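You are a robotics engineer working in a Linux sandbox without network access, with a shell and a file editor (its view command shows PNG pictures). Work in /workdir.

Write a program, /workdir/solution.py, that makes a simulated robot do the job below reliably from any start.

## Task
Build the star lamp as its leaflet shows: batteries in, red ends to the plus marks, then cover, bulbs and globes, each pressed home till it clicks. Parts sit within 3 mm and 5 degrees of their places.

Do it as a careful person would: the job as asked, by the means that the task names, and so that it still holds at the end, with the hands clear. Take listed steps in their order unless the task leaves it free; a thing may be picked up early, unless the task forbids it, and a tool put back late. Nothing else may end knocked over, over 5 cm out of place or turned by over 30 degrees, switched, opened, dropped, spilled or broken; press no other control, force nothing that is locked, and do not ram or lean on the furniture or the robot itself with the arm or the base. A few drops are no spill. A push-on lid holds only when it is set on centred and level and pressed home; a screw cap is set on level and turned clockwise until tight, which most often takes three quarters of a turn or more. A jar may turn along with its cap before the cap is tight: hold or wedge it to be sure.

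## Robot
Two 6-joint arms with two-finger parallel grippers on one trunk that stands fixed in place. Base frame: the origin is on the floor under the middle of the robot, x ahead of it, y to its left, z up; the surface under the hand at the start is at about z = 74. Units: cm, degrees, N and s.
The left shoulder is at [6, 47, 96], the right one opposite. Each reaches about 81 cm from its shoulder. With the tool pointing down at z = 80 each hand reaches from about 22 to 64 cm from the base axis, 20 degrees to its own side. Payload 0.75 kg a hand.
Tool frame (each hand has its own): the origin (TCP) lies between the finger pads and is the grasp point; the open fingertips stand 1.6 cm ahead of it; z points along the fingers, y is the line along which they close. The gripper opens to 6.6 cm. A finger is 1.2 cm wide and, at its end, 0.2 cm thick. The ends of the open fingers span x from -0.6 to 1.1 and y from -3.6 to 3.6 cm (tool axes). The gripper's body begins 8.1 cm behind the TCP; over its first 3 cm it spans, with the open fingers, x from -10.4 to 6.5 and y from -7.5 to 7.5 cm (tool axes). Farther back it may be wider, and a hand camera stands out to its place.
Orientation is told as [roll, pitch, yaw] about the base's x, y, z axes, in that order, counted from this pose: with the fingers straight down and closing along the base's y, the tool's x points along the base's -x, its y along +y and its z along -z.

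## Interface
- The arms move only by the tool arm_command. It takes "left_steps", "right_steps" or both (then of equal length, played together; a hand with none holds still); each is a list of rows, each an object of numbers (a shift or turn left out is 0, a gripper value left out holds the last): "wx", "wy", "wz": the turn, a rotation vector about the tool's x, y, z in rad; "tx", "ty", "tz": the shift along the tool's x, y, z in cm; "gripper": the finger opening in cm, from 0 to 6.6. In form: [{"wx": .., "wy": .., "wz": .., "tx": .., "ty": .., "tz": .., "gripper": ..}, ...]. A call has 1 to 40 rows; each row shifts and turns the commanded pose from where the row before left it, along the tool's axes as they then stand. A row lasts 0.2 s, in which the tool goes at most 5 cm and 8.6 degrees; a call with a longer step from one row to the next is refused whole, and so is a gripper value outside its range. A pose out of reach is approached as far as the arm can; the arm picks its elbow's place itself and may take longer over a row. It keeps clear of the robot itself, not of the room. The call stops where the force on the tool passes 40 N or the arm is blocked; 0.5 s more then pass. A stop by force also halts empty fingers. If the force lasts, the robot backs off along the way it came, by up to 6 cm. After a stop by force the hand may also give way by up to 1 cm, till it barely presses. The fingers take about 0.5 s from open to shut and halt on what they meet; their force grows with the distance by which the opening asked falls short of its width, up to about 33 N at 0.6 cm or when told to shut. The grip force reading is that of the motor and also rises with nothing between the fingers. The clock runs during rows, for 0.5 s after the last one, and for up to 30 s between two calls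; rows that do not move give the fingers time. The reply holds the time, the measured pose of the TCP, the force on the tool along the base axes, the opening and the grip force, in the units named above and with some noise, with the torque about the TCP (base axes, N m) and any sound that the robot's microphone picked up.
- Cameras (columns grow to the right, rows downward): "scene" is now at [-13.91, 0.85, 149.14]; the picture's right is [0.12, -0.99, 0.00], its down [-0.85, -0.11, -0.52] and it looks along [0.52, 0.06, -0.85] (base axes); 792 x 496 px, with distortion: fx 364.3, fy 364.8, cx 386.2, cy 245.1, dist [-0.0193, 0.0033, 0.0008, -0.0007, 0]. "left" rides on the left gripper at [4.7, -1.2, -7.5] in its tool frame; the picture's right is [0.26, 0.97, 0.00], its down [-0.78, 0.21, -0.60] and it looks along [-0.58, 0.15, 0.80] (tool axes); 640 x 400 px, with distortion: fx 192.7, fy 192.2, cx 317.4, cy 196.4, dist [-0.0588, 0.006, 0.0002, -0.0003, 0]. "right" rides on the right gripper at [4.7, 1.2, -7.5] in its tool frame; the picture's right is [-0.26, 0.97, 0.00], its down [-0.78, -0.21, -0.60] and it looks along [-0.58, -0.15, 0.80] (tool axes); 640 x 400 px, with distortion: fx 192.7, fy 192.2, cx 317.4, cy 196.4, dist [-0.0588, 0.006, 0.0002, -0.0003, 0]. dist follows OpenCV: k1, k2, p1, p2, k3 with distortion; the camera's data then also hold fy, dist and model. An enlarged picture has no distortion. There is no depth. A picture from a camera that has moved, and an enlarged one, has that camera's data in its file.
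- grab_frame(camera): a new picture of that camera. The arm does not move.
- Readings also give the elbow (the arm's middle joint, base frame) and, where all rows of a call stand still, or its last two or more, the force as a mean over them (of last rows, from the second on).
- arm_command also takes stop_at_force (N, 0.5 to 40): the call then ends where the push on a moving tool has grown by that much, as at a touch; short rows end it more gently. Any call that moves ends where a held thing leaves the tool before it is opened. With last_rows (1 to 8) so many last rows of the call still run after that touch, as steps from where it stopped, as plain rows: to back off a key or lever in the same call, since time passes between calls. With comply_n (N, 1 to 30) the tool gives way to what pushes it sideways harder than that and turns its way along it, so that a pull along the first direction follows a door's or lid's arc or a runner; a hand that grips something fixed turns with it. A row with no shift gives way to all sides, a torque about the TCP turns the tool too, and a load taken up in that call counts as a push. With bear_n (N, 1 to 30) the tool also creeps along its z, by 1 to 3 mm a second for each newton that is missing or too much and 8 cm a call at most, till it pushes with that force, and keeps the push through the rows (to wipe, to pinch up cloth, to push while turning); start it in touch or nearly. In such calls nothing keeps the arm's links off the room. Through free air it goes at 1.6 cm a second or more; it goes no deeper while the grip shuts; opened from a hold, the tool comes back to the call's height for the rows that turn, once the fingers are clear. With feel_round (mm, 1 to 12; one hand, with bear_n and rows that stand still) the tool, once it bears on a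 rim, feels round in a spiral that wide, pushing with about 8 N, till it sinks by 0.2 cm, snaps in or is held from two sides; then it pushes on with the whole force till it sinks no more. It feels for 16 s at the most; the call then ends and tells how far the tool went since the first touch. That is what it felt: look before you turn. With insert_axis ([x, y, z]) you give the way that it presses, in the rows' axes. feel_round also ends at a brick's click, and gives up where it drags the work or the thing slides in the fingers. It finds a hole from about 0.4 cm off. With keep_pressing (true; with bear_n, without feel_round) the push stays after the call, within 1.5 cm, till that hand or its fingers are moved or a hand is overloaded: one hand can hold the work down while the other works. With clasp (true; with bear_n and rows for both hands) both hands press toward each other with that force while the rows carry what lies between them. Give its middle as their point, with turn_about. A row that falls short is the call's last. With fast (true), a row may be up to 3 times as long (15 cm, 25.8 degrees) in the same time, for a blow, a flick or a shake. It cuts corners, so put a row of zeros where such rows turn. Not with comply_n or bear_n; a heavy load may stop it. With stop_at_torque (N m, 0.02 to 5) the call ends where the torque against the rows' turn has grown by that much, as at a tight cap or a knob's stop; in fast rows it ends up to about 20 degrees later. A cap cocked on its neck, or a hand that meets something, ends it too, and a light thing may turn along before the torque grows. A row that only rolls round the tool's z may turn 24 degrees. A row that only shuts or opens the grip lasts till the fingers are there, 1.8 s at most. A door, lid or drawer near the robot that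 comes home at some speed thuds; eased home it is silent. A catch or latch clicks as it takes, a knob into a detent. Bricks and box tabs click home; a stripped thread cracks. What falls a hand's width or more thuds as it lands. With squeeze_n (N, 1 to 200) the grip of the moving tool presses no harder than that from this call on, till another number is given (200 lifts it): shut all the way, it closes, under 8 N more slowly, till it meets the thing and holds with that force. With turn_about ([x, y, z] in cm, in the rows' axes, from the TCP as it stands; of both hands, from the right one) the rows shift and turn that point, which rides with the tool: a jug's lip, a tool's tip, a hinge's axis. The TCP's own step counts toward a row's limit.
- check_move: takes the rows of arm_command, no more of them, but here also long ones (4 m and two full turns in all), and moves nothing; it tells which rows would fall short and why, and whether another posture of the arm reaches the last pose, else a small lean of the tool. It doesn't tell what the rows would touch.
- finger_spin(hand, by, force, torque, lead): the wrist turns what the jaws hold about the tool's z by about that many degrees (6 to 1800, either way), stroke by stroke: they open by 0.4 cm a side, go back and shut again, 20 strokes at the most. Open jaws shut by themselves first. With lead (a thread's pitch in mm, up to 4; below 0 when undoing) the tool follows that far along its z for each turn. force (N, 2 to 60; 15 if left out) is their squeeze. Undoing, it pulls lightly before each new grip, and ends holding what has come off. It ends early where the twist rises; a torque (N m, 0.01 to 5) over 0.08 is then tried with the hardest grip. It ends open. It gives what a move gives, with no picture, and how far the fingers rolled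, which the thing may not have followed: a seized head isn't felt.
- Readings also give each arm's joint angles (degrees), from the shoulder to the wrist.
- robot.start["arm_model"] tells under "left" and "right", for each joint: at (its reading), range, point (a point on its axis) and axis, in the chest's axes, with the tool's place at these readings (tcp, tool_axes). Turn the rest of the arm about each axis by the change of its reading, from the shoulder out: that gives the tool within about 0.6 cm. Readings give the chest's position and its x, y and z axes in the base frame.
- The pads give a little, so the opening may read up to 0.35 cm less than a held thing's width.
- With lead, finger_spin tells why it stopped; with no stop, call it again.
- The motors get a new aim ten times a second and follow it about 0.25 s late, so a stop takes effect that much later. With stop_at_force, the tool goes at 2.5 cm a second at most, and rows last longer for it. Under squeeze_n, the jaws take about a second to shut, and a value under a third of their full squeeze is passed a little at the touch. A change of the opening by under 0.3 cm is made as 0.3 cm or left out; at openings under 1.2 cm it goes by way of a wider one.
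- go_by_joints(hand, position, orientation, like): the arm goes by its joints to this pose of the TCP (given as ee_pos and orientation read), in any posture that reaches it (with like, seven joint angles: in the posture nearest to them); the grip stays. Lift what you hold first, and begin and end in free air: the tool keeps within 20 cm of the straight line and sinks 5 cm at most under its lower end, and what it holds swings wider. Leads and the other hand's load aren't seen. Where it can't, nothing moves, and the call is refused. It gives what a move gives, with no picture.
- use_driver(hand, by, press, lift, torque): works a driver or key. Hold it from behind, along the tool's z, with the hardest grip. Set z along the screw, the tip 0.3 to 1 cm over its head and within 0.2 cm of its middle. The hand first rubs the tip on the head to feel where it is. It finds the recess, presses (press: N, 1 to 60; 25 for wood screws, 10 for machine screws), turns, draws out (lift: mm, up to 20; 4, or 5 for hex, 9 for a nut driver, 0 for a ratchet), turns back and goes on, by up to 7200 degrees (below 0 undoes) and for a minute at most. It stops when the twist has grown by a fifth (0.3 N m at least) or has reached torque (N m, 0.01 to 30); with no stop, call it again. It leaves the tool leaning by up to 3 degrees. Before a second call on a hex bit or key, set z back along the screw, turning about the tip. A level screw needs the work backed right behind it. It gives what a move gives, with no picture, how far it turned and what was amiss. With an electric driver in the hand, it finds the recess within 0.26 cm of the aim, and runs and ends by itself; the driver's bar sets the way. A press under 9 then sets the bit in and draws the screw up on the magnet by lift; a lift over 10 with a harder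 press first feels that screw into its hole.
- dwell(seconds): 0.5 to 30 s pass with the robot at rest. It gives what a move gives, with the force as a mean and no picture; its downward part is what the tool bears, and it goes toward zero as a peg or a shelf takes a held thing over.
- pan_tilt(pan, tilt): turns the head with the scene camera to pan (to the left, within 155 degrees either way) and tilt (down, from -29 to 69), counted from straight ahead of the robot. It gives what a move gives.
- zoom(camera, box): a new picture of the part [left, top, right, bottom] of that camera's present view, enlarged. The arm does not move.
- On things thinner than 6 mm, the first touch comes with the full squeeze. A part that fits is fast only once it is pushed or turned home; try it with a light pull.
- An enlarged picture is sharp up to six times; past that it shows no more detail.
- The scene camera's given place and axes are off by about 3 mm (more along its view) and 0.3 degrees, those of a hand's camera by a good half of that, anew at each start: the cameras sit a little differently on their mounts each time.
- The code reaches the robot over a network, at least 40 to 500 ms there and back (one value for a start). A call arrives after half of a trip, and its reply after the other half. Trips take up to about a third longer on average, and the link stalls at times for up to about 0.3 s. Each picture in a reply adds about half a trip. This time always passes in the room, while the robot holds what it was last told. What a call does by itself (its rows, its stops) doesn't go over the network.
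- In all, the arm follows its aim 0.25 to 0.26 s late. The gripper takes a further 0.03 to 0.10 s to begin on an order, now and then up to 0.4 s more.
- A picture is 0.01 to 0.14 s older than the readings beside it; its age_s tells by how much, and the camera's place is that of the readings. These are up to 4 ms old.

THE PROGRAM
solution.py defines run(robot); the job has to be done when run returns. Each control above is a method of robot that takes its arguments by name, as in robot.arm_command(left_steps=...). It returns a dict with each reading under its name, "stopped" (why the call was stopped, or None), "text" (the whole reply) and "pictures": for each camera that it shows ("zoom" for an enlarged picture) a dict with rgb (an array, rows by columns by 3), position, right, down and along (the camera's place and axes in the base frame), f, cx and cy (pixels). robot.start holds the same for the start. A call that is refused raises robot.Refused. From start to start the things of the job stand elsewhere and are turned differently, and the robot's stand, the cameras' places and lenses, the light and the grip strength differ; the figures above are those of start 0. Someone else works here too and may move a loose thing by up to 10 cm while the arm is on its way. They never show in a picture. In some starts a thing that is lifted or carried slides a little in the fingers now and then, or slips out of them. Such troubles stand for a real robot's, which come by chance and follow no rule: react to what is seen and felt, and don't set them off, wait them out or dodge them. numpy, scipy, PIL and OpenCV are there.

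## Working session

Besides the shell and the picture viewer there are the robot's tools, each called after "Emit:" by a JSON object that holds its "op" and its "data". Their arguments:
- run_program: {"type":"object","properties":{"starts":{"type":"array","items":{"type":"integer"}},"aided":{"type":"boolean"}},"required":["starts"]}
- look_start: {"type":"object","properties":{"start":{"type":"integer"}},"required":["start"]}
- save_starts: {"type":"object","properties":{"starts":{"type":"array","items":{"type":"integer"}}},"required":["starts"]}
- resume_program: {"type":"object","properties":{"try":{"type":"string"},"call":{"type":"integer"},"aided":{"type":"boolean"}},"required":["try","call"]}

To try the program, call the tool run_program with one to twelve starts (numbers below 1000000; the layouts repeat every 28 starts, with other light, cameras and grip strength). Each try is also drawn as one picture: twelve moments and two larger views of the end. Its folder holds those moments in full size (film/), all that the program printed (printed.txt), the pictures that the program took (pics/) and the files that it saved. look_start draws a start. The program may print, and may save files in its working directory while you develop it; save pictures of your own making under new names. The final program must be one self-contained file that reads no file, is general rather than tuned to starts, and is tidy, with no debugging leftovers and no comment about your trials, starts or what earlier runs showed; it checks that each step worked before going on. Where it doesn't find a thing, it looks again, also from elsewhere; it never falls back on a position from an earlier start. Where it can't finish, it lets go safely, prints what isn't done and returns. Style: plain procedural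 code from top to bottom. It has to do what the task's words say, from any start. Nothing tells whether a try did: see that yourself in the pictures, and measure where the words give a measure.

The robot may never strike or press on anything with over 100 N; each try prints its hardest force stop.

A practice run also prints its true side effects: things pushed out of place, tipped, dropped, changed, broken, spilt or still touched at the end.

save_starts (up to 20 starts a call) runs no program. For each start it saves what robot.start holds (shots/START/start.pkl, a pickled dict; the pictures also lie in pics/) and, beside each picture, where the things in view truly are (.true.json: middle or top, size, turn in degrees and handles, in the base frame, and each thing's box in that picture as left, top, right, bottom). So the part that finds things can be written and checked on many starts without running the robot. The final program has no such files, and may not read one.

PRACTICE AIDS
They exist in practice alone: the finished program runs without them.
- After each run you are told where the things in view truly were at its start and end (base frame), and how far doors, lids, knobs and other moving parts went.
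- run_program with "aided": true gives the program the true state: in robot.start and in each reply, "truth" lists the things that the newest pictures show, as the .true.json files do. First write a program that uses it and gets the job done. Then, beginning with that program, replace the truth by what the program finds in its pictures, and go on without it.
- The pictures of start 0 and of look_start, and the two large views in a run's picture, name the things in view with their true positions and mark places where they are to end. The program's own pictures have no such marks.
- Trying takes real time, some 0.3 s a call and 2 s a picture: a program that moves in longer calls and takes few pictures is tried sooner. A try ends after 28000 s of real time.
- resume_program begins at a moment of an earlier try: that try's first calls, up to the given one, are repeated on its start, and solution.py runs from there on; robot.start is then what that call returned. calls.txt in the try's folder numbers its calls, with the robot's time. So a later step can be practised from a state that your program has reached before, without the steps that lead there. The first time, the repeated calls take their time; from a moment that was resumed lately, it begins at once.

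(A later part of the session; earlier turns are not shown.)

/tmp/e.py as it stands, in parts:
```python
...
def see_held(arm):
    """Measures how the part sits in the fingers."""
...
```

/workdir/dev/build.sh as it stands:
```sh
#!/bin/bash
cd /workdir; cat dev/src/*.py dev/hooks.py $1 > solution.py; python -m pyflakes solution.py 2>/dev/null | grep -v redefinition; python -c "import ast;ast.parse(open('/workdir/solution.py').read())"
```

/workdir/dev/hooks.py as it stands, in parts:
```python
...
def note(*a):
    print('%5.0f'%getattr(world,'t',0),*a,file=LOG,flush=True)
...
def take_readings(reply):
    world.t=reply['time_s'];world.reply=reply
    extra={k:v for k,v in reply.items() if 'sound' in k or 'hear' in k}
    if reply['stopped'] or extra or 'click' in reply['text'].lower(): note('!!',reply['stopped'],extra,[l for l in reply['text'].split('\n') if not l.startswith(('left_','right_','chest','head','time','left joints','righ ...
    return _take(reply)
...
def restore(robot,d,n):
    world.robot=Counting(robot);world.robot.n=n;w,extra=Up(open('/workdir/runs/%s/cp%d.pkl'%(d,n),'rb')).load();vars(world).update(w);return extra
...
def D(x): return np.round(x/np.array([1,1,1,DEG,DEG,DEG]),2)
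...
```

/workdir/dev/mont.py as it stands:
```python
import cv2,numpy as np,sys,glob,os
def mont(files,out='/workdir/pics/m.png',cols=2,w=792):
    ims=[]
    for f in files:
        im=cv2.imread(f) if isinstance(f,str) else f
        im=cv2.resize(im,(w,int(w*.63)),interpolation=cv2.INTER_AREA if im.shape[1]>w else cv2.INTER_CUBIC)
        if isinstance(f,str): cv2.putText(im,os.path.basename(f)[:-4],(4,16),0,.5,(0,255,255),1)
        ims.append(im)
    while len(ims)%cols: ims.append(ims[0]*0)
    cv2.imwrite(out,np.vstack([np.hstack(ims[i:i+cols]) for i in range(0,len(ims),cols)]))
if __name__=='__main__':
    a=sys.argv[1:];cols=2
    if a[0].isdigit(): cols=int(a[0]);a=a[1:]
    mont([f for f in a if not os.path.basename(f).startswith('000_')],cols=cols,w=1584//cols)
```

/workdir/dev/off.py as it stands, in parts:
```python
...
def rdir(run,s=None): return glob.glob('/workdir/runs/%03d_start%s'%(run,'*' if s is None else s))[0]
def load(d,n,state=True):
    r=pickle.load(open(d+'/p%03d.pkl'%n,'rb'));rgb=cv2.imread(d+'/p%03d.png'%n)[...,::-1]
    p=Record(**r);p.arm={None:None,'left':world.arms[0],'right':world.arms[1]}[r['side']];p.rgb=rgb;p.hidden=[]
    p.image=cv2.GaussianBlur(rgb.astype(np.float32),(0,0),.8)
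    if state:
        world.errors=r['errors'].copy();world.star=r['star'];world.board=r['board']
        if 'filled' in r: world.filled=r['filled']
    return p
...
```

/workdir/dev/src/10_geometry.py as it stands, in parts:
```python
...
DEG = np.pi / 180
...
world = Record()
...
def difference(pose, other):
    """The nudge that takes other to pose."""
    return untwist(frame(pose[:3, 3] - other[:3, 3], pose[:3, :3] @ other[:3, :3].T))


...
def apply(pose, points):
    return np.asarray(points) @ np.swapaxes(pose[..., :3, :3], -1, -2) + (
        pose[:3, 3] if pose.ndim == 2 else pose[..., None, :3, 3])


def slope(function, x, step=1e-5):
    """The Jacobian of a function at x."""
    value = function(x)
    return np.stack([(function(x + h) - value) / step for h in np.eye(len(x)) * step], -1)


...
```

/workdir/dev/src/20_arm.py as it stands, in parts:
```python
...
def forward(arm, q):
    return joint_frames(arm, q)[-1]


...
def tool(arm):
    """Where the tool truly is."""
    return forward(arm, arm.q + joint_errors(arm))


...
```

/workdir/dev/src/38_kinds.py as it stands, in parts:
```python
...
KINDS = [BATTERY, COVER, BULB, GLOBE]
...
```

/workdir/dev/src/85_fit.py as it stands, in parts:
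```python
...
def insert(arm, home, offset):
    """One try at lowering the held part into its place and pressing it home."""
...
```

```bash
cd /workdir; for s in 0 4; do echo == $s; sed -n '/CHECKPOINT take/,$p' runs/025_start$s/log.txt | cut -c1-170; done
```

```text
== 0
  106 CHECKPOINT take call 50
  115  fit p26 cover 122 0.99 [-0.26  0.01  0.28 -0.04  0.66 -0.11]
  119  grasp right off [-0.04 -0.02  0.03 -0.24 -0.06 -0.35] width 1.6 of 1.8 ff 33.2
  121  fit p27 cover 47 0.60 [ 0.    0.04  0.05 -0.44  0.32 -0.22] in hand [0.06 0.04 1.97] [ 0.36 -0.01 -0.93]
  132 CHECKPOINT brought call 60
  132  fit p28 cover 73 0.92 [-0.12  0.01  0.44 -1.37 -0.35  3.51] in hand [-0.06  0.04  2.41] [ 0.36 -0.01 -0.93]
  132 star p29 ok 277 0.89 [0.06 0.2  0.2 ] [-0.01  0.13 -0.06] -> [50.66 -0.69 77.44 -0.03  0.01 -0.9 ] cpu 0.1
  134     move [-0.15 -0.24  0.91 -0.79  0.47  0.04] [-13.6, -12.4, 0.7] 1.6
  135     move [ 0.03 -0.04  0.68  0.    0.13  0.3 ] [3.3, 3.3, 1.9] 1.6
  136     down [ 0.08 -0.02  0.24  0.08  0.02  0.23] [1.3, 1.8, 2.9] 1.6
  137     lean 6 [-0.02 -0.06 -0.07 -0.11  0.04  0.41] [7.8, 8.0, 11.4] 1.6
  138     lean 12 [-0.04 -0.08 -0.07 -0.47 -0.18  0.51] [7.7, 10.5, 14.9] 1.6
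  139 !! None {'heard': 'snap'} ['heard: snap']
  139     lean 18 [-0.07 -0.2  -0.16 -1.25 -0.63  0.92] [2.0, 5.8, 15.9] 1.6
  141     lean 2 [-0.09 -0.2  -0.16 -0.67  0.13  1.06] [-13.5, -13.0, 4.1] 1.6
  141 INSERT cover True
  141  fit p30 cover 71 0.89 [-0.01 -0.01 -0.   -0.51  0.27  0.88] in hand [-0.08  0.04  2.41] [ 0.36 -0.01 -0.93]
  141     seen [-0.1  -0.21 -0.15 -0.44 -0.08  0.05] [-13.5, -13.0, 4.1] 1.6
  144  fit p31 cover 97 0.90 [-0.1  -0.25 -0.1  -0.59  0.77  0.04]
  144 AFTER cover [-0.1  -0.25 -0.1  -0.59  0.77  0.04] 0.8981481481481481
  144 PLAN bulb [48.8  15.7  75.38] left  cost 0.1 pitch 45 tilt 45 open 2.7
  144 CHECKPOINT take call 73
  154  fit p32 bulb 82 0.95 [-0.09 -0.09  0.11 -0.56  0.16  2.26]
  154  fit p32 bulb 83 0.97 [ 0.4  -0.44  0.11 -0.5   0.19  2.26]
  159  grasp left off [ 0.15  0.   -0.04 -0.1  -0.2   0.6 ] width 1.18 of 1.3 ff 33.1
  161  fit p33 bulb 38 1.00 [-0.05 -0.01  0.   -0.66  0.23 -0.53] in hand [ 0.13 -0.01  1.5 ] [ 0.7  -0.   -0.71]
  169 CHECKPOINT brought call 83
  169  fit p34 bulb 36 0.95 [ 0.   -0.01 -0.02 -0.22  0.19 -0.06] in hand [ 0.14 -0.02  1.49] [ 0.7  -0.01 -0.71]
  169 star p35 ok 211 0.88 [-0.14 -0.22  0.07] [-0.05  0.39  0.16] -> [50.65 -0.75 77.52 -0.02  0.02 -0.78] cpu 0.0
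  170     move [ 0.09  0.1   1.6  -0.25 -0.27  0.11] [-3.8, 7.6, 4.3] 1.18
  171     move [ 0.02  0.04  1.49 -0.01 -0.13 -0.18] [-5.2, 9.1, 4.1] 1.18
  172     down [ 0.05 -0.22  1.03 -0.08 -0.12 -0.64] [-2.6, 5.2, 2.7] 1.18
  173     down [ 0.06 -0.2   0.68  0.26 -0.21 -0.68] [-8.2, 11.8, 7.7] 1.18
  174     lean 6 [-0.01 -0.14  0.15 -0.88  1.    0.52] [2.0, 1.0, 11.0] 1.18
  175 !! None {'heard': 'snap'} ['heard: snap']
  175     lean 12 [-0.01 -0.09  0.01 -1.76  2.09  1.18] [7.4, -2.8, 13.8] 1.18
  177     lean 2 [-0.05 -0.24  0.04 -0.47  0.89 -0.06] [0.0, 2.0, 2.8] 1.18
  177 INSERT bulb True
  177  fit p36 bulb 31 0.89 [-0.02 -0.03  0.04  0.42  0.77  0.47] in hand [ 0.12 -0.04  1.53] [ 0.69  0.   -0.72]
  177     seen [-0.04 -0.22 -0.   -0.    0.02 -0.1 ] [0.0, 2.0, 2.8] 1.18
  180  fit p37 bulb 40 1.00 [-0.04 -0.23 -0.06 -0.05 -0.32  0.05]
  180 AFTER bulb [-0.04 -0.23 -0.06 -0.05 -0.32  0.05] 1.0
  180 PLAN globe [64.58 32.65 76.83] left  cost 0.0 pitch 12 tilt 12 open 5.2
  180 CHECKPOINT take call 96
  184  fit p38 globe 80 1.00 [ 0.26  0.07  0.22 -0.24  0.35 -1.44]
  189  grasp left off [-0.02  0.06 -0.04  0.06 -0.07  0.06] width 3.02 of 3.2 ff 33.5
  191  fit p39 globe 32 0.60 [-0.    0.01  0.15  0.06 -1.4   0.08] in hand [0.37 0.01 0.61] [ 0.23  0.   -0.97]
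  191 cost 3.068521720016626e-06
  202 CHECKPOINT brought call 106
  202  fit p40 globe 51 0.98 [ 0.05 -0.05 -0.14 -0.09 -0.89  0.31] in hand [ 0.41 -0.05  0.47] [ 0.25  0.   -0.97]
  202 star p41 ok 45 0.56 [-0.08 -0.05  0.15] [-0.29 -0.17 -0.5 ] -> [50.6  -0.69 77.47 -0.03  0.02 -0.78] cpu 0.2
  204     move [ 0.09 -0.05  3.76 -0.29 -0.27  0.11] [3.3, -3.3, 3.2] 3.02
  205     move [ 0.03 -0.07  1.83 -0.4  -0.29  0.22] [-1.0, 0.2, 3.8] 3.02
  206     move [-0.02 -0.07  1.72 -0.03  0.28 -0.07] [-12.2, 10.1, 1.0] 3.02
  207     move [-0.01 -0.08  1.39 -0.07 -0.08 -0.07] [14.7, -14.9, -1.8] 3.02
  208     move [-0.   -0.04  1.19 -0.06 -0.22 -0.14] [10.0, -10.9, -2.4] 3.02
  209     down [-0.01 -0.06  0.9  -0.06 -0.22 -0.13] [-1.5, 0.1, 5.0] 3.02
  210     down [-0.01 -0.13  0.78 -0.11 -0.43 -0.07] [2.8, -4.9, 5.9] 3.02
  211     down [-0.02 -0.17  0.74 -0.11 -0.43 -0.08] [-9.0, 7.0, 5.8] 3.02
  212     lean 6 [-0.05 -0.08  0.03  0.25 -0.79 -0.65] [9.4, -11.6, 12.3] 3.01
  214 !! None {'heard': 'snap'} ['heard: snap']
  214     lean 12 [-0.06 -0.08 -0.02  0.63 -1.27 -0.83] [2.7, -8.1, 14.5] 3.01
  215     lean 2 [-0.07 -0.08 -0.02  0.25 -0.64 -0.37] [-0.4, -1.3, 2.8] 3.01
  215 INSERT globe True
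  215  fit p42 globe 49 0.96 [-0.01 -0.04 -0.   -0.26  0.54  0.23] in hand [ 0.4  -0.09  0.47] [ 0.24 -0.   -0.97]
  215     seen [-0.03 -0.1  -0.02 -0.02 -0.14 -0.66] [-0.4, -1.3, 2.8] 3.01
  218  fit p43 globe 76 0.95 [-0.27 -0.   -0.1   0.32  0.03 -0.77]
  218 AFTER globe [-0.27 -0.   -0.1   0.32  0.03 -0.77] 0.95
== 4
  108 CHECKPOINT take call 52
  115  fit p26 cover 110 0.90 [ 0.03  0.18  0.22 -0.33  0.75 -0.37]
  115  fit p26 cover 111 0.91 [-0.57  0.18  0.22 -0.32  0.74 -0.37]
  120  grasp right off [ 0.14  0.05 -0.1   0.1  -0.43 -0.16] width 1.63 of 1.8 ff 32.7
  122  fit p27 cover 68 0.84 [ 0.    0.02  0.01  0.25 -0.05 -0.87] in hand [0.17 0.02 1.88] [ 0.46 -0.01 -0.89]
  132 CHECKPOINT brought call 62
  132  fit p28 cover 67 0.83 [-0.02 -0.01  0.   -0.35  0.15  0.07] in hand [0.15 0.01 1.88] [ 0.46 -0.01 -0.89]
  132 star p29 ok 262 0.85 [0.07 0.16 0.07] [-0.13  0.43 -0.28] -> [51.78  0.95 77.41 -0.04  0.03  7.42] cpu 0.0
  134     move [-0.03 -0.17  1.03 -0.2   0.21 -0.18] [-13.9, -12.1, 1.9] 1.63
  134     move [ 0.12  0.02  0.99 -0.07  0.05 -0.03] [-14.4, -12.7, 1.3] 1.63
  135     move [-0.12 -0.02  0.69 -0.13  0.18  0.33] [14.9, 12.7, -3.3] 1.63
  136     move [-0.12 -0.01  0.51 -0.02  0.13 -0.05] [11.3, 8.1, -0.9] 1.63
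  137     move [-0.07  0.03  0.52 -0.   -0.07 -0.03] [-12.5, -10.5, 2.0] 1.63
  138     move [-0.05  0.04  0.54 -0.03 -0.16 -0.08] [-12.9, -10.0, 0.8] 1.63
  139     down [-0.02  0.04  0.12 -0.1  -0.03  0.07] [-10.2, -8.6, 2.7] 1.63
  140     lean 6 [ 0.01  0.02  0.06 -0.57 -0.59  0.51] [-5.7, -2.9, 10.1] 1.63
  141     lean 12 [-0.01 -0.01  0.06 -1.18 -1.01  0.59] [-7.4, -1.2, 12.2] 1.63
  143 !! None {'heard': 'snap'} ['heard: snap']
  143     lean 18 [-0.05 -0.07 -0.02 -1.69 -1.46  0.88] [17.8, 20.0, 17.3] 1.63
  144     lean 2 [-0.03 -0.01 -0.05 -0.79 -0.79  0.97] [3.2, 2.6, 8.4] 1.63
  144 INSERT cover True
  144  fit p30 cover 67 0.83 [-0.01  0.    0.03  0.65 -0.26  0.83] in hand [0.14 0.01 1.91] [ 0.47  0.   -0.88]
  144     seen [-0.02 -0.   -0.08 -0.66  0.2   0.53] [3.2, 2.6, 8.4] 1.63
  147  fit p31 cover 100 0.97 [-0.04 -0.04 -0.08 -0.41  0.59  0.67]
  147 AFTER cover [-0.04 -0.04 -0.08 -0.41  0.59  0.67] 0.970873786407767
  147 PLAN bulb [48.49 35.9  75.31] left  cost 0.0 pitch 45 tilt 45 open 2.7
  147 CHECKPOINT take call 79
  158  fit p32 bulb 74 0.95 [ 0.35  0.52  0.06  0.06 -0.06  0.04]
  165  grasp left off [ 0.17  0.01  0.1   0.2  -0.36  0.32] width 1.22 of 1.3 ff 32.8
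  167  fit p33 bulb 29 0.67 [-0.21  0.07 -0.15 -0.2   4.91 -0.07] in hand [0.06 0.07 1.45] [ 0.64  0.   -0.77]
  172 CHECKPOINT brought call 91
  172  fit p34 bulb 37 0.90 [-0.03 -0.02 -0.08  0.23 -5.56  0.21] in hand [0.03 0.05 1.37] [ 0.71  0.01 -0.7 ]
  172 star p35 ok 97 0.66 [-0.02 -0.05  0.13] [-0.37 -0.03 -0.11] -> [51.85  0.86 77.4  -0.05  0.03  7.28] cpu 0.2
  174     move [ 0.04  0.14  1.61  0.26  0.25 -0.11] [-14.0, 7.7, 2.5] 1.22
  175     move [ 0.07  0.01  1.57 -0.21  0.   -0.12] [4.1, -1.0, 2.3] 1.22
  176     down [-0.07 -0.08  0.93  0.08  0.13 -0.15] [-5.8, 3.7, 4.5] 1.22
  177     down [-0.06 -0.1   0.91 -0.01  0.17 -0.05] [-12.3, 10.9, 9.5] 1.22
  178     lean 6 [-0.12  0.07  0.29  1.28 -1.61 -1.26] [3.8, -3.6, 17.1] 1.22
  180 !! None {'heard': 'snap'} ['heard: snap']
  180     lean 12 [-0.09  0.05  0.29  3.27 -3.68 -2.22] [-0.8, -8.2, 26.2] 1.22
  181 !! None {'heard': 'pop'} ['heard: pop']
  181     lean 2 [-0.06  0.05  0.38  1.13 -0.84 -0.69] [0.9, 2.8, 8.4] 1.22
  181 INSERT bulb True
  181  fit p36 bulb 48 0.96 [-0.01  0.08  0.05 -0.19  2.7   0.14] in hand [0.02 0.12 1.42] [ 0.68  0.01 -0.73]
  181     seen [-0.14  0.07  0.34 -1.11  0.67 -0.91] [0.9, 2.8, 8.4] 1.22
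  184  fit p37 bulb 47 1.00 [-0.35  0.18  0.24  0.45 -0.25  0.02]
  184 AFTER bulb [-0.35  0.18  0.24  0.45 -0.25  0.02] 1.0
  184 PLAN globe [56.71 32.9  76.76] left  cost 0.0 pitch 0 tilt 0 open 5.2
  184 CHECKPOINT take call 104
  188  fit p38 globe 85 1.00 [ 0.47  0.32  0.05 -0.41 -0.32  0.45]
  193  grasp left off [-0.02  0.03 -0.15  0.05 -0.01 -0.09] width 2.85 of 3.2 ff 32.4
  194  fit p39 globe 51 0.85 [-0.04  0.12  0.02  0.23 -0.39 -0.23] in hand [0.31 0.12 0.37] [ 0.01  0.   -1.  ]
  194 cost 0.0001685368500890535
  201 CHECKPOINT brought call 113
  201  fit p40 globe 52 0.85 [-0.04 -0.    0.08 -0.29  0.16  0.15] in hand [0.28 0.12 0.45] [ 0. -0. -1.]
  201 star p41 ok 218 0.85 [-0.09  0.24  0.1 ] [-0.04 -0.15 -0.36] -> [51.84  0.92 77.45 -0.05  0.04  7.13] cpu 0.0
  202     move [ 0.08 -0.33  3.62 -0.12 -0.53 -0.06] [1.2, -1.0, 3.7] 2.85
  203     move [-0.03  0.05  3.    0.3   0.14  0.01] [13.2, -14.5, -2.2] 2.85
  204     move [ 0.05 -0.14  1.9  -0.5   0.04 -0.05] [1.2, -1.2, 4.0] 2.85
  205     move [-0.01  0.06  1.69  0.31 -0.04 -0.02] [-5.5, 6.0, 2.3] 2.85
  206     down [-0.06  0.12  1.29  0.29 -0.03  0.02] [2.4, -1.5, 3.5] 2.85
  207     down [-0.13  0.21  0.81  0.38 -0.01 -0.03] [2.3, -2.5, 3.4] 2.85
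  208     down [-0.08  0.32  0.33  0.31 -0.21 -0.  ] [4.4, -4.1, 3.7] 2.78
  210     lean 6 [-0.17  0.4  -0.02  0.58 -0.16  0.08] [2.5, -2.4, 6.3] 2.78
  211     lean 12 [-0.15  0.39 -0.1   0.6  -0.25 -0.03] [-4.1, 3.1, 11.4] 2.78
  212     lean 18 [-0.14  0.39 -0.11  0.71 -0.34 -0.03] [8.5, -10.1, 17.2] 2.78
  213 !! None {'heard': 'snap'} ['heard: snap']
  213     lean 24 [-0.11  0.34 -0.3   1.04 -0.59 -0.02] [-3.7, 0.8, 18.1] 2.75
  215     lean 2 [-0.24  0.42 -0.33  1.33  0.35 -0.14] [-11.0, 11.4, -0.2] 2.72
  215 INSERT globe True
  215  fit p42 globe 51 0.93 [-0.08  0.03 -0.24 -0.47 -2.79 -0.06] in hand [0.2  0.14 0.21] [ 0.05 -0.01 -1.  ]
  215     seen [-0.21  0.34 -0.1  -1.38 -0.44 -0.08] [-11.0, 11.4, -0.2] 2.72
  218  fit p43 globe 66 0.88 [-0.48  0.17 -0.06 -1.29 -0.57 -0.29]
  218 AFTER globe [-0.48  0.17 -0.06 -1.29 -0.57 -0.29] 0.88
```

```bash
cd /workdir; for s in 7 8; do echo == $s; sed -n '/CHECKPOINT take/,$p' runs/025_start$s/log.txt | grep -v ' move \[' | cut -c1-150; done
```

```text
== 7
   81 CHECKPOINT take call 34
   91  fit p19 cover 119 1.00 [-0.11 -0.06  0.23  0.15  0.8  -0.73]
   96  grasp right off [ 0.02 -0.13 -0.11 -0.19  0.01 -0.03] width 1.62 of 1.8 ff 33.5
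   98  fit p20 cover 69 0.87 [ 0.01  0.03  0.02 -0.08  0.71 -2.05] in hand [0.03 0.03 1.78] [ 0.35 -0.01 -0.94]
  112 CHECKPOINT brought call 44
  112  fit p21 cover 68 0.86 [-0.01 -0.01  0.   -0.1   0.43 -0.05] in hand [0.02 0.02 1.78] [ 0.34 -0.01 -0.94]
  112 star p22 ok 255 0.85 [0.06 0.09 0.06] [-0.2   0.28 -0.34] -> [54.98 -5.06 77.37 -0.04  0.01 -0.08] cpu 0.0
  120     down [ 0.13  0.05  0.05 -0.01  0.   -0.01] [-11.2, -8.6, 7.0] 1.62
  121 !! None {'heard': 'snap'} ['heard: snap']
  121     lean 6 [ 0.11  0.02 -0.06 -0.31 -0.17  0.2 ] [6.3, 5.2, 15.7] 1.62
  122     lean 2 [ 0.09  0.03 -0.06 -0.49 -0.08  0.3 ] [-2.6, -2.5, 10.7] 1.62
  122 INSERT cover True
  122  fit p23 cover 69 0.87 [-0.01 -0.01  0.   -0.37  0.08  0.07] in hand [0.01 0.01 1.79] [ 0.34 -0.02 -0.94]
  122     seen [ 0.08  0.03 -0.06 -0.6  -0.39  0.11] [-2.6, -2.5, 10.7] 1.62
  125  fit p24 cover 93 0.87 [ 0.04  0.02 -0.1  -0.03  0.61  0.27]
  125 AFTER cover [ 0.04  0.02 -0.1  -0.03  0.61  0.27] 0.8691588785046729
  125 PLAN bulb [30.21 14.44 74.37] left  cost 0.0 pitch 45 tilt 45 open 2.7
  125 CHECKPOINT take call 60
  139  fit p25 bulb 82 0.94 [ 0.08  0.23  0.2  -0.23  0.41  0.04]
  144  grasp left off [-0.06 -0.02 -0.09 -0.01 -0.05  0.3 ] width 1.19 of 1.3 ff 32.9
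  145  fit p26 bulb 35 1.00 [-0.02  0.01  0.04  0.17 -0.03  0.15] in hand [0.13 0.01 1.49] [ 0.71  0.01 -0.71]
  157 CHECKPOINT brought call 71
  157  fit p27 bulb 33 0.94 [ 0.   -0.01  0.    0.51 -0.03  0.58] in hand [0.13 0.   1.49] [ 0.71  0.02 -0.71]
  157 star p28 ok 130 0.70 [ 0.13 -0.09 -0.17] [ 0.1 -0.  -0.4] -> [55.06 -5.14 77.34 -0.04  0.01 -0.2 ] cpu 0.2
  160     down [ 0.2  -0.19  1.3  -0.18 -0.58 -0.06] [-0.8, 0.3, 3.5] 1.19
  161     down [ 0.14 -0.16  0.94 -0.07 -0.3   0.06] [-14.5, 9.8, 6.8] 1.19
  162 !! None {'heard': 'snap'} ['heard: snap']
  162     lean 6 [ 0.    0.02  0.2   1.36 -1.67 -1.4 ] [-1.7, -1.9, 10.6] 1.19
  163     lean 2 [ 0.02  0.01  0.19  1.09 -1.15 -0.98] [-5.0, 4.2, 4.0] 1.19
  163 INSERT bulb True
  163  fit p29 bulb 35 1.00 [ 0.02  0.03  0.   -0.4  -0.05 -0.33] in hand [0.15 0.03 1.5 ] [ 0.71  0.01 -0.71]
  163     seen [-0.01 -0.01  0.21  1.15 -0.63 -1.03] [-5.0, 4.2, 4.0] 1.19
  168  fit p30 bulb 48 1.00 [-0.06 -0.01  0.07  0.71 -0.12 -0.1 ]
  168 AFTER bulb [-0.06 -0.01  0.07  0.71 -0.12 -0.1 ] 1.0
  168 PLAN globe [ 56.24 -38.97  76.72] right  cost 0.0 pitch -6 tilt 6 open 5.2
  168 CHECKPOINT take call 82
  178  fit p31 globe 82 0.95 [ 0.17  0.04  0.16 -0.35  0.55 -2.58]
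  184  grasp right off [-0.13 -0.13 -0.2  -0.19  0.11 -0.25] width 2.97 of 3.2 ff 32.9
  185  fit p32 globe 54 0.86 [-0.06  0.03  0.03 -0.98  0.34  0.08] in hand [0.43 0.03 0.32] [-0.11 -0.02 -0.99]
  185 cost inf
  200 CHECKPOINT brought call 93
  200  fit p33 globe 59 0.95 [ 0.01  0.01  0.   -0.08 -0.07 -0.04] in hand [0.45 0.04 0.32] [-0.11 -0.02 -0.99]
  200 star p34 ok 85 0.65 [ 0.1  -0.13  0.03] [-0.34  0.18 -0.73] -> [55.13 -5.09 77.38 -0.05  0.01 -0.16] cpu 0.2
  205     down [-0.03  0.    0.86  0.09 -0.11  0.2 ] [3.0, 1.3, 3.9] 2.97
  206     down [-0.02  0.02  0.33  0.09 -0.12  0.18] [1.4, 1.4, 3.5] 2.97
  208     lean 6 [-0.11  0.05  0.02  0.18 -0.13  0.26] [8.6, 7.4, 8.5] 2.94
  209 !! None {'heard': 'snap'} ['heard: snap']
  209     lean 12 [-0.28  0.1  -0.42 -0.1  -0.    0.59] [6.8, 7.4, 10.7] 2.64
  211     lean 2 [-0.38  0.05 -0.43 -0.17  0.31  0.5 ] [8.3, 8.3, 7.3] 2.64
  211 INSERT globe True
  211  fit p35 globe 53 0.93 [ 0.16 -0.01 -0.39 -1.05  1.03  0.06] in hand [ 0.61  0.03 -0.06] [-0.13 -0.04 -0.99]
  211     seen [-0.18  0.02 -0.07 -1.39 -0.51  0.55] [8.3, 8.3, 7.3] 2.64
  214  fit p36 globe 74 0.94 [-0.24 -0.31 -0.01  1.66  3.81  0.32]
  214 AFTER globe [-0.24 -0.31 -0.01  1.66  3.81  0.32] 0.9367088607594937
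== 8
  116 CHECKPOINT take call 51
  125  fit p26 cover 122 0.95 [-0.02  0.08  0.13  0.28  0.82 -0.17]
  125  fit p26 cover 123 0.95 [-0.62  0.08  0.13  0.28  0.83 -0.17]
  130  grasp right off [-0.15 -0.1  -0.12 -0.21  0.23 -0.09] width 1.61 of 1.8 ff 33.3
  132  fit p27 cover 69 0.92 [ 0.    0.03  0.03 -0.45  0.32  0.02] in hand [0.01 0.03 1.77] [ 0.36 -0.01 -0.93]
  139 CHECKPOINT brought call 60
  139  fit p28 cover 68 0.91 [-0.01 -0.01 -0.   -0.11 -0.24  0.03] in hand [0.   0.02 1.77] [ 0.36 -0.01 -0.93]
  139 star p29 ok 276 0.88 [0.05 0.1  0.13] [-0.08  0.43 -0.04] -> [50.72 -0.64 77.41 -0.05  0.03 -0.52] cpu 0.0
  144     down [ 0.08  0.02  0.68  0.09 -0.07 -0.02] [2.7, 2.3, 3.3] 1.61
  145     lean 6 [-0.14 -0.19  0.07 -0.58  0.13  0.18] [-2.3, -0.7, 6.2] 1.61
  146     lean 12 [-0.16 -0.24  0.03 -1.37 -0.42  0.61] [-2.2, 1.4, 9.5] 1.61
  148 !! None {'heard': 'snap'} ['heard: snap']
  148     lean 18 [-0.18 -0.36 -0.11 -1.81 -0.89  0.9 ] [18.6, 22.8, 16.4] 1.63
  149     lean 2 [-0.23 -0.41 -0.12 -1.1   0.08  1.01] [-2.3, -1.3, 3.3] 1.63
  149 INSERT cover True
  149  fit p30 cover 67 0.89 [ 0.01  0.   -0.   -0.7   1.2   1.21] in hand [0.01 0.03 1.77] [ 0.34 -0.02 -0.94]
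  149     seen [-0.23 -0.4  -0.11 -0.03 -0.44 -0.39] [-2.3, -1.3, 3.3] 1.63
  153  fit p31 cover 100 0.93 [-0.27 -0.51 -0.09 -0.02 -0.06 -0.29]
  153 AFTER cover [-0.27 -0.51 -0.09 -0.02 -0.06 -0.29] 0.9345794392523364
  153 PLAN bulb [33.66 16.77 74.4 ] left  cost 0.0 pitch 51 tilt 39 open 2.7
  153 CHECKPOINT take call 73
  167  fit p32 bulb 84 0.93 [ 0.12  0.31  0.18 -0.41  0.72 -0.29]
  173  grasp left off [ 0.09 -0.04 -0.05 -0.06 -0.12  0.05] width 1.17 of 1.3 ff 32.9
  174  fit p33 bulb 35 0.85 [ 0.09 -0.01 -0.1  -0.67  2.72 -0.66] in hand [ 0.17 -0.01  1.4 ] [ 0.75 -0.02 -0.66]
  181 CHECKPOINT brought call 83
  181  fit p34 bulb 36 0.84 [-0.06 -0.02  0.06  0.15 -1.91  0.17] in hand [ 0.1  -0.03  1.46] [ 0.77 -0.01 -0.64]
  181 star p35 ok 183 0.94 [-0.43 -0.41  0.02] [-0.16  0.12 -0.21] -> [50.6  -0.61 77.39 -0.04  0.03 -0.35] cpu 0.0
  186     down [-0.09  0.03  0.78  0.2   0.08 -0.17] [-5.2, 10.9, 5.9] 1.17
  187     down [-0.   -0.1   0.58  0.17 -0.12 -0.3 ] [-5.3, 9.7, 6.8] 1.17
  188     lean 6 [-0.03  0.01  0.07 -0.74  1.09  0.99] [1.9, 0.7, 11.3] 1.17
  190     lean 12 [-0.11  0.1   0.05 -2.07  2.82  2.13] [8.8, -13.0, 12.5] 1.2
  191 !! None {'heard': 'snap'} ['heard: snap']
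  191     lean 18 [-0.25  0.21 -0.05 -3.18  4.26  3.33] [13.8, -17.4, 17.6] 1.17
  192     lean 2 [-0.25  0.04 -0.05 -0.6   1.24  0.97] [-2.5, 3.0, 3.9] 1.2
  192 INSERT bulb True
  192  fit p36 bulb 35 0.81 [ 0.04 -0.01  0.07 -0.09  2.11 -0.07] in hand [ 0.14 -0.04  1.53] [ 0.74 -0.01 -0.67]
  192     seen [-0.17  0.02 -0.07 -1.43 -0.7   0.95] [-2.5, 3.0, 3.9] 1.2
  196  fit p37 bulb 45 1.00 [-0.21  0.   -0.11  0.56  0.24  0.11]
  196 AFTER bulb [-0.21  0.   -0.11  0.56  0.24  0.11] 1.0
  196 PLAN globe [ 57.97 -25.53  76.75] right  cost 0.0 pitch -6 tilt 6 open 5.2
  196 CHECKPOINT take call 97
  212  fit p38 globe 84 0.98 [ 0.11  0.19  0.07 -0.25  0.36  2.55]
  220  grasp right off [ 0.1   0.03 -0.32  0.28 -0.7  -0.02] width 2.83 of 3.2 ff 32.8
  222  fit p39 globe 47 0.80 [ 0.01 -0.01  0.07 -0.38  0.58 -0.13] in hand [ 0.31 -0.01  0.26] [-0.11  0.01 -0.99]
  222 cost 0.00026655089277659376
  226 CHECKPOINT brought call 109
  226  fit p40 globe 50 0.83 [-0.01 -0.    0.02  0.01  0.22 -0.1 ] in hand [ 0.3  -0.01  0.27] [-0.11  0.01 -0.99]
  226 star p41 ok 85 0.58 [-0.17 -0.31 -0.1 ] [-0.17  0.27 -0.72] -> [50.56 -0.68 77.37 -0.04  0.03 -0.44] cpu 0.2
  232     down [-0.02  0.04  1.22  0.   -0.03  0.17] [-0.3, 2.7, 4.4] 2.83
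  233     down [-0.    0.09  0.96 -0.   -0.03  0.17] [-2.4, -1.4, 6.7] 2.81
  234     down [ 0.05  0.1   0.85  0.01 -0.17  0.28] [-5.5, -5.4, 8.7] 2.78
  236 !! None {'heard': 'pop'} ['heard: pop']
  236     lean 6 [ 0.   -0.07  0.03 -0.08  0.18 -0.17] [-3.8, -4.6, 8.0] 2.74
  237     lean 12 [-0.06 -0.02 -0.1   0.19  0.47 -0.27] [5.2, 5.4, 13.6] 2.74
  239     lean 18 [-0.24 -0.08 -0.33  0.24  0.96 -0.31] [8.8, 8.8, 18.6] 2.62
  240 !! None {'heard': 'snap'} ['heard: snap']
  240     lean 24 [-0.33 -0.02 -0.53  0.44  1.18 -0.51] [7.1, 5.6, 20.6] 2.58
  242     lean 2 [-0.31 -0.02 -0.43 -0.46  0.79 -0.25] [-11.0, -13.5, 0.0] 2.58
  242 INSERT globe True
  242  fit p42 globe 42 0.78 [-0.24  0.03 -0.4  -0.71  4.41  0.23] in hand [ 0.06  0.03 -0.12] [-0.19 -0.01 -0.98]
  242     seen [-0.14 -0.12 -0.01  3.    3.62 -0.43] [-11.0, -13.5, 0.0] 2.58
  245  fit p43 globe 80 0.98 [-0.27 -0.27  0.08 -0.23  0.26  0.1 ]
  245 AFTER globe [-0.27 -0.27  0.08 -0.23  0.26  0.1 ] 0.975609756097561
```

```bash
cd /workdir; cat >> dev/off.py <<'E'
class Up(pickle.Unpickler):
    def persistent_load(s,i): return None if i=='robot' else [k for k in KINDS if k.name==i][0]
def cp(d,n): return Up(open(d+'/cp%d.pkl'%n,'rb')).load()[0]
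def cps(d): return sorted(int(f.split('cp')[-1][:-4]) for f in glob.glob(d+'/cp*.pkl'))
E
cat > /tmp/b.py <<'E'
exec(open('/workdir/dev/off.py').read())
for s,side,t0,t1 in((0,0,172,178),(4,0,176,182),(8,0,186,193),(7,0,160,164),(8,1,144,150),(4,1,139,145),(8,1,232,243),(0,0,210,216)):
    d=rdir(25,s);print('==',s,side);first=None
    for n in cps(d):
        w=cp(d,n)
        if t0<=w['t']<=t1:
            a=w['arms'][side]
            if first is None:
                first=a;J=slope(lambda q:apply(forward(a,q),[0.1,0,2]),a.q);print('q',a.q/DEG,'lever',J[2])
            print(n,'%.0f'%w['t'],'daim',(a.aim-first.aim)/DEG,'dq',(a.q-first.q)/DEG,'lead',(a.aim-a.q)/DEG,a.force)
E
python /tmp/b.py; head -30 runs/025_start4/calls.txt | cut -c1-200 | tail -5
```

```text
== 0 0
q [-60.06  41.3   89.75  67.74  35.98  81.33] lever [  0.   -57.14 -32.87   9.05   3.41  -0.  ]
89 173 daim [0. 0. 0. 0. 0. 0.] dq [0. 0. 0. 0. 0. 0.] lead [-0.09  0.74  0.15  0.73 -1.01 -0.76] [-8.2, 11.8, 7.7]
90 174 daim [ 0.    0.74  0.49 -2.91 -0.31 -0.01] dq [ 0.24  0.4  -0.14 -1.24 -0.58 -0.75] lead [-0.32  1.07  0.78 -0.94 -0.74 -0.02] [2.0, 1.0, 11.0]
91 175 daim [ 0.    1.47  0.98 -5.66 -0.56 -0.02] dq [ 0.59  0.33 -0.24 -2.88 -1.21 -0.27] lead [-0.68  1.88  1.36 -2.05 -0.36 -0.51] [7.4, -2.8, 13.8]
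92 177 daim [ 0.    0.25  0.16 -0.92 -0.08 -0.  ] dq [ 0.16  0.6  -0.26 -1.08 -0.65 -0.27] lead [-0.24  0.39  0.57  0.9  -0.43 -0.49] [0.0, 2.0, 2.8]
94 178 daim [ 0.    0.25  0.16 -0.92 -0.08 -0.  ] dq [ 0.03  0.64 -0.18 -0.58 -0.66 -0.56] lead [-0.11  0.35  0.49  0.39 -0.43 -0.21] [-0.5, 1.0, 2.9]
== 4 0
q [-30.23  57.63  56.79 -52.05  76.02 -73.63] lever [  0.   -55.26 -26.73 -15.36   5.86   0.01]
96 176 daim [0. 0. 0. 0. 0. 0.] dq [0. 0. 0. 0. 0. 0.] lead [-0.02  0.22  0.91 -0.04 -0.72  0.48] [-5.8, 3.7, 4.5]
97 177 daim [-0.    0.65 -0.34  0.07 -0.38  0.08] dq [ 0.01  0.03  0.04 -0.14 -0.08  0.04] lead [-0.03  0.84  0.53  0.16 -1.02  0.52] [-12.3, 10.9, 9.5]
98 178 daim [-0.    1.37  0.06  4.97 -0.92  0.11] dq [-0.43  0.02  0.22  1.86 -0.85  0.68] lead [ 0.41  1.57  0.76  3.07 -0.79 -0.09] [3.8, -3.6, 17.1]
99 180 daim [-0.    2.08  0.47  9.54 -1.4   0.12] dq [-1.24 -0.51 -0.18  4.75 -1.39 -0.26] lead [ 1.22  2.8   1.55  4.74 -0.74  0.86] [-0.8, -8.2, 26.2]
100 181 daim [-0.    0.89 -0.21  1.58 -0.53  0.09] dq [-0.27  0.22 -0.09  1.38 -0.51  0.06] lead [ 0.25  0.89  0.79  0.15 -0.74  0.5 ] [0.9, 2.8, 8.4]
== 8 0
q [-62.96  51.18  72.94  65.48  36.67  90.63] lever [  0.   -63.53 -36.42   9.91   1.3   -0.01]
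89 187 daim [0. 0. 0. 0. 0. 0.] dq [0. 0. 0. 0. 0. 0.] lead [-0.18  0.63  0.26  0.56 -0.25 -1.09] [-5.3, 9.7, 6.8]
90 188 daim [ 0.    0.82  0.55 -3.18 -0.12 -0.02] dq [ 0.13  0.47 -0.35 -1.29 -0.04 -0.73] lead [-0.31  0.98  1.16 -1.34 -0.33 -0.38] [1.9, 0.7, 11.3]
91 190 daim [ 0.    1.64  1.09 -6.27 -0.2  -0.04] dq [ 0.41  0.11 -0.3  -3.65 -0.55 -0.58] lead [-0.59  2.15  1.65 -2.05  0.11 -0.54] [8.8, -13.0, 12.5]
92 191 daim [ 0.    2.45  1.63 -9.09 -0.08 -0.03] dq [ 0.55 -0.13 -0.19 -5.51 -0.76 -0.85] lead [-0.72  3.21  2.08 -3.02  0.43 -0.27] [13.8, -17.4, 17.6]
93 192 daim [ 0.    0.27  0.18 -0.99  0.01 -0.  ] dq [-0.05  0.41 -0.08 -1.36  0.02 -0.83] lead [-0.13  0.48  0.52  0.94 -0.26 -0.26] [-2.5, 3.0, 3.9]
== 7 0
q [-36.43  53.29  65.11 -53.91  47.29 -91.06] lever [  0.   -62.63 -35.02 -11.53  -0.05   0.  ]
76 161 daim [0. 0. 0. 0. 0. 0.] dq [0. 0. 0. 0. 0. 0.] lead [ 0.17  0.57  0.31 -0.23 -0.82  1.  ] [-14.5, 9.8, 6.8]
77 162 daim [ 0.    0.81  0.53  3.69  0.01 -0.  ] dq [-0.26  0.46 -0.17  1.83 -0.24  0.66] lead [ 0.43  0.92  1.01  1.63 -0.57  0.33] [-1.7, -1.9, 10.6]
78 163 daim [ 0.    0.27  0.17  1.19  0.01 -0.  ] dq [-0.17  0.56 -0.2   1.38 -0.15  0.43] lead [ 0.34  0.28  0.68 -0.42 -0.65  0.57] [-5.0, 4.2, 4.0]
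== 8 1
q [ 42.41  59.51  45.38  13.08  58.44 143.25] lever [  0.   -64.37 -35.5    4.14  -6.09  -0.  ]
66 145 daim [0. 0. 0. 0. 0. 0.] dq [0. 0. 0. 0. 0. 0.] lead [-0.03  0.98  0.76 -1.19  0.27 -0.06] [-2.3, -0.7, 6.2]
67 146 daim [ 0.    0.83  0.53 -1.27  0.53  0.  ] dq [ 0.26  0.04 -0.16 -1.05  0.22  0.16] lead [-0.3   1.77  1.45 -1.42  0.59 -0.23] [-2.2, 1.4, 9.5]
68 148 daim [ 0.    1.66  1.06 -2.28  1.09  0.01] dq [ 0.38 -0.18  0.46 -1.65 -0.22  0.05] lead [-0.41  2.82  1.36 -1.82  1.58 -0.1 ] [18.6, 22.8, 16.4]
69 149 daim [ 0.   -0.56 -0.36  0.98 -0.39 -0.  ] dq [-0.05 -0.02  0.28 -0.21  0.23 -0.82] lead [ 0.02  0.45  0.12 -0.01 -0.35  0.76] [-2.3, -1.3, 3.3]
== 4 1
q [ 41.78  57.84  50.77  17.26  48.37 147.26] lever [  0.   -65.91 -37.34   4.65  -8.04  -0.  ]
72 140 daim [0. 0. 0. 0. 0. 0.] dq [0. 0. 0. 0. 0. 0.] lead [-0.24  1.05  1.06 -0.59 -0.41 -0.18] [-5.7, -2.9, 10.1]
73 141 daim [ 0.    0.86  0.57 -1.46  0.75  0.  ] dq [ 0.22 -0.05 -0.05 -1.01  0.11  0.55] lead [-0.46  1.95  1.68 -1.03  0.24 -0.73] [-7.4, -1.2, 12.2]
74 143 daim [ 0.    1.71  1.13 -2.72  1.52  0.  ] dq [ 0.4  -0.13  0.19 -1.77 -0.06  0.65] lead [-0.63  2.89  2.   -1.54  1.16 -0.83] [17.8, 20.0, 17.3]
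75 144 daim [ 0.   -0.57 -0.38  1.13 -0.49  0.  ] dq [ 0.02  0.05  0.07 -0.1  -0.04 -0.48] lead [-0.26  0.43  0.61  0.64 -0.86  0.29] [3.2, 2.6, 8.4]
== 8 1
q [49.84 52.71 53.47 -7.32 73.49 94.06] lever [  0.   -56.46 -28.99  -2.48  -0.08   0.  ]
115 232 daim [0. 0. 0. 0. 0. 0.] dq [0. 0. 0. 0. 0. 0.] lead [ 0.06  0.66  0.35 -0.5  -0.44  0.37] [-0.3, 2.7, 4.4]
116 233 daim [ 0.    0.44  0.32 -0.03 -0.76  0.06] dq [ 0.02  0.34 -0.15 -0.01 -0.19  0.04] lead [ 0.04  0.76  0.81 -0.52 -1.01  0.38] [-2.4, -1.4, 6.7]
117 234 daim [ 0.    0.78  0.16 -0.04 -0.94  0.1 ] dq [ 0.03  0.46 -0.15 -0.12 -0.41  0.  ] lead [ 0.03  0.99  0.65 -0.41 -0.97  0.46] [-5.5, -5.4, 8.7]
118 236 daim [ 0.    1.52  0.59  0.67 -0.93  0.1 ] dq [-0.13  1.02  0.37  0.07 -1.16  0.32] lead [ 0.19  1.16  0.58  0.1  -0.21  0.14] [-3.8, -4.6, 8.0]
119 237 daim [ 0.    2.25  1.03  1.31 -0.94  0.1 ] dq [-0.19  1.11  0.42  0.48 -1.33  0.26] lead [ 0.25  1.8   0.96  0.33 -0.05  0.21] [5.2, 5.4, 13.6]
120 239 daim [ 0.    2.98  1.46  1.84 -0.93  0.1 ] dq [-0.23  1.13  0.82  0.91 -1.49  0.13] lead [0.29 2.51 0.99 0.43 0.11 0.33] [8.8, 8.8, 18.6]
121 240 daim [ 0.    3.7   1.88  2.26 -0.97  0.1 ] dq [-0.24  1.25  0.97  1.21 -1.75  0.26] lead [0.3  3.11 1.26 0.54 0.35 0.21] [7.1, 5.6, 20.6]
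122 242 daim [ 0.    1.03  0.3   0.14 -0.94  0.1 ] dq [ 0.07  1.61  0.11  0.32 -0.78  0.48] lead [-0.01  0.08  0.54 -0.68 -0.6  -0.01] [-11.0, -13.5, 0.0]
== 0 0
q [-43.14  55.32  50.13 -12.99  74.32 -86.61] lever [  0.   -57.21 -29.15  -4.68   0.06  -0.  ]
115 210 daim [0. 0. 0. 0. 0. 0.] dq [0. 0. 0. 0. 0. 0.] lead [ 0.3   0.51  1.2   0.09 -0.62  0.73] [2.8, -4.9, 5.9]
116 211 daim [-0.09  0.03  0.16 -0.09 -0.41 -0.06] dq [-0.04  0.09 -0.1   0.   -0.   -0.04] lead [ 0.25  0.45  1.46 -0.   -1.03  0.7 ] [-9.0, 7.0, 5.8]
117 212 daim [-0.09  0.77  0.61  1.41 -0.42 -0.07] dq [-0.17  0.54  0.34  0.47 -0.79  0.48] lead [ 0.39  0.74  1.47  1.04 -0.24  0.18] [9.4, -11.6, 12.3]
118 214 daim [-0.09  1.51  1.04  2.78 -0.42 -0.07] dq [-0.37  0.47  0.46  1.08 -0.99  0.32] lead [ 0.59  1.55  1.78  1.79 -0.05  0.34] [2.7, -8.1, 14.5]
119 215 daim [-0.09  0.28  0.31  0.36 -0.41 -0.06] dq [-0.15  0.58  0.37  0.36 -0.81  0.25] lead [ 0.37  0.2   1.14  0.09 -0.22  0.41] [-0.4, -1.3, 2.8]
26 70.6 s zoom
27 79.4 s arm_command
28 81.6 s arm_command
29 81.8 s zoom
30 82.0 s zoom
```

```bash
cd /workdir; python - <<'E'
s=open('dev/hooks.py').read()
s=s.replace("world.t=reply['time_s'];world.reply=reply\n","world.t=reply['time_s'];world.reply=reply\n    for a in world.arms: a.moment=reply[a.side+'_moment']\n")
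s+='''
def torques(a):
    J=slope(lambda q:difference(forward(a,q),forward(a,a.q)),a.q);return -J.T@np.r_[a.force,100*np.array(a.moment)]
_lean=lean_on
def lean_on(arm,point,base,force):
    _lean(arm,point,base,force);st(arm,'lean %d'%force)
def st(arm,t):
    if getattr(world,'H',None) is not None and arm.held: note('   ',t,D(difference(tool(arm)@arm.held.in_hand,world.H)),arm.force,arm.width)
_move=move
def move(arm,pose,speed=6.0,grip=None,free=True):
    _move(arm,pose,speed,grip,free)
    if not free: st(arm,'down')
_star_near=star_near
def star_near(arm,at):
    S=_star_near(arm,at)
    if getattr(world,'home',None) is not None: world.H=S@world.home
    return S
'''
open('dev/hooks.py','w').write(s)
E
cat > /tmp/t.py <<'E'
_st=st
def st(a,t):
    _st(a,t);note('        lead',(a.aim-a.q)/DEG,'tau',torques(a).round(),'K',(torques(a)/(a.aim-a.q)).round(-2),a.moment)
def run(robot):
    seat,home=restore(robot,'025_start4',91);a=world.arms[0];take_readings(robot.start)
    ok=insert(a,home,(0,0,0));note('INSERT',ok)
    see_held(a);st(a,'seen')
E
dev/build.sh /tmp/t.py
```

```text
(no output)
```

Emit:
{"op": "resume_program", "data": {"try": "025_start4", "call": 91}}

```text
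start 4: the program ran to its end; ended at 180 s after 9 calls; force stops 0; side effects: star bulb2 is still touched; picture: runs/026_start4/film.png
truly, at the start (base frame, cm): marquee star middle [56.1, 0.0, 76.7], turned -90.0 degrees; green battery middle [29.9, -20.6, 74.7], turned 0.0 degrees; green battery middle [26.3, -0.1, 74.7], turned 46.0 degrees; battery cover middle [48.7, -30.8, 75.9], turned -99.0 degrees; amber bulb middle [43.7, 30.7, 75.5], turned 55.0 degrees; amber bulb middle [47.9, 36.6, 75.5], turned -11.0 degrees; amber bulb middle [43.7, 24.9, 75.5], turned -158.0 degrees; amber bulb middle [42.3, 27.7, 75.5], turned 7.0 degrees; amber bulb middle [50.7, 29.2, 75.5], turned -35.0 degrees; white globe middle [56.7, 33.5, 76.7], turned 58.0 degrees; white globe middle [55.8, 21.9, 76.7], turned -145.0 degrees; white globe middle [67.3, -31.4, 76.7], turned 31.0 degrees; white globe middle [60.3, -32.7, 76.7], turned -35.0 degrees; white globe middle [56.8, -24.1, 76.7], turned -124.0 degrees; star lamp board middle [56.2, 0.0, 74.9], turned -90.0 degrees
truly, at the end (base frame, cm): marquee star middle [52.7, 1.2, 76.7], turned -83.0 degrees; green battery middle [29.9, -20.6, 74.7], turned 0.0 degrees; green battery middle [26.3, -0.1, 74.7], turned 46.0 degrees; battery cover middle [51.5, 1.1, 78.3], turned 98.0 degrees; amber bulb middle [44.0, 31.0, 75.6], turned 50.0 degrees; amber bulb middle [45.1, 4.9, 79.9], turned 33.0 degrees; amber bulb middle [43.7, 24.9, 75.6], turned -158.0 degrees; amber bulb middle [42.8, 27.8, 75.6], turned 5.0 degrees; amber bulb middle [51.1, 28.9, 75.6], turned -33.0 degrees; white globe middle [56.7, 33.5, 76.7], turned 58.0 degrees; white globe middle [55.8, 21.9, 76.7], turned -145.0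 degrees; white globe middle [67.3, -31.4, 76.7], turned 31.0 degrees; white globe middle [60.3, -32.7, 76.7], turned -35.0 degrees; white globe middle [56.8, -24.1, 76.7], turned -124.0 degrees; star lamp board middle [56.2, 0.0, 74.9], turned -90.0 degrees; star lamp leaflet middle [83.3, 0.0, 87.3], turned -90.0 degrees
```

```bash
cd /workdir; cat runs/026_start4/log.txt | cut -c1-200
```

```text
  172  fit p0 bulb 34 0.81 [-0.05 -0.02 -0.05 -0.12 -5.06 -0.1 ] in hand [0.01 0.05 1.39] [ 0.71 -0.   -0.71]
  172 star p1 ok 100 0.68 [-0.02 -0.1   0.11] [-0.33 -0.05 -0.03] -> [51.86  0.85 77.4  -0.05  0.03  7.29] cpu 0.2
  175     down [ 0.18 -0.02  1.14 -0.01 -0.11  0.1 ] [2.5, -2.1, 1.7] 1.22
  175         lead [ 0.13  0.26  0.41  0.3  -0.2   0.04] tau [ -4. 125. 113.  44.  31.   2.] K [-1700. 27400. 15600.  8400. -9100.  2400.] [0.08, 0.12, -0.14]
  176     down [ 0.41 -0.18  1.06 -0.3  -0.42  0.53] [-1.6, 1.2, 6.7] 1.22
  176         lead [ 0.12  0.65  0.62  0.28 -0.46  0.79] tau [ 37. 328. 115.  69. -95.   0.] K [18300. 29100. 10600. 14100. 11800.     0.] [0.09, 0.15, -0.2]
  178     lean 6 [ 0.39 -0.19  1.06  0.45 -2.12 -1.12] [0.0, -4.3, 18.2] 1.22
  178         lead [ 0.56  1.44  1.72  3.41 -1.12  0.27] tau [ 174. 1040.  547.  345.  -74.    4.] K [17700. 41400. 18200.  5800.  3800.   900.] [-0.33, 0.27, 0.0]
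  179     lean 12 [ 0.4  -0.03  1.01  2.35 -5.03 -2.56] [10.9, -15.9, 25.7] 1.22
  179         lead [ 1.32  3.23  1.53  4.98 -0.42  0.06] tau [ 191. 1679. 1160.  577.  186.    6.] K [  8300.  29800.  43400.   6600. -25600.   6400.] [-0.38, 0.3, 0.03]
  180     lean 2 [ 0.49 -0.02  1.02  0.37 -1.86 -0.36] [-7.4, 4.8, 9.8] 1.22
  180         lead [ 0.3   1.25  0.66  0.43 -0.26  0.27] tau [ 104.  430.   51.   62. -198.   -2.] K [19600. 19700.  4400.  8200. 43200.  -500.] [0.1, -0.15, 0.05]
  180 INSERT False
  180  fit p2 bulb 47 0.94 [0.02 0.09 0.05 0.28 3.32 0.42] in hand [0.03 0.13 1.44] [ 0.66  0.01 -0.75]
  180     seen [ 0.39 -0.01  1.   -2.68 -0.47 -0.51] [-7.4, 4.8, 9.8] 1.22
  180         lead [ 0.3   1.25  0.66  0.43 -0.26  0.27] tau [ 104.  430.   51.   62. -198.   -2.] K [19600. 19700.  4400.  8200. 43200.  -500.] [0.1, -0.15, 0.05]
```

```bash
cd /workdir; python dev/mont.py 3 runs/026_start4/p001.png runs/026_start4/o000.png runs/026_start4/o002.png runs/025_start0/p035.png runs/025_start0/p041.png runs/025_start0/o039.png runs/025_start7/p034.png runs/025_start8/p041.png runs/025_start0/o027.png
```

```text
(no output)
```

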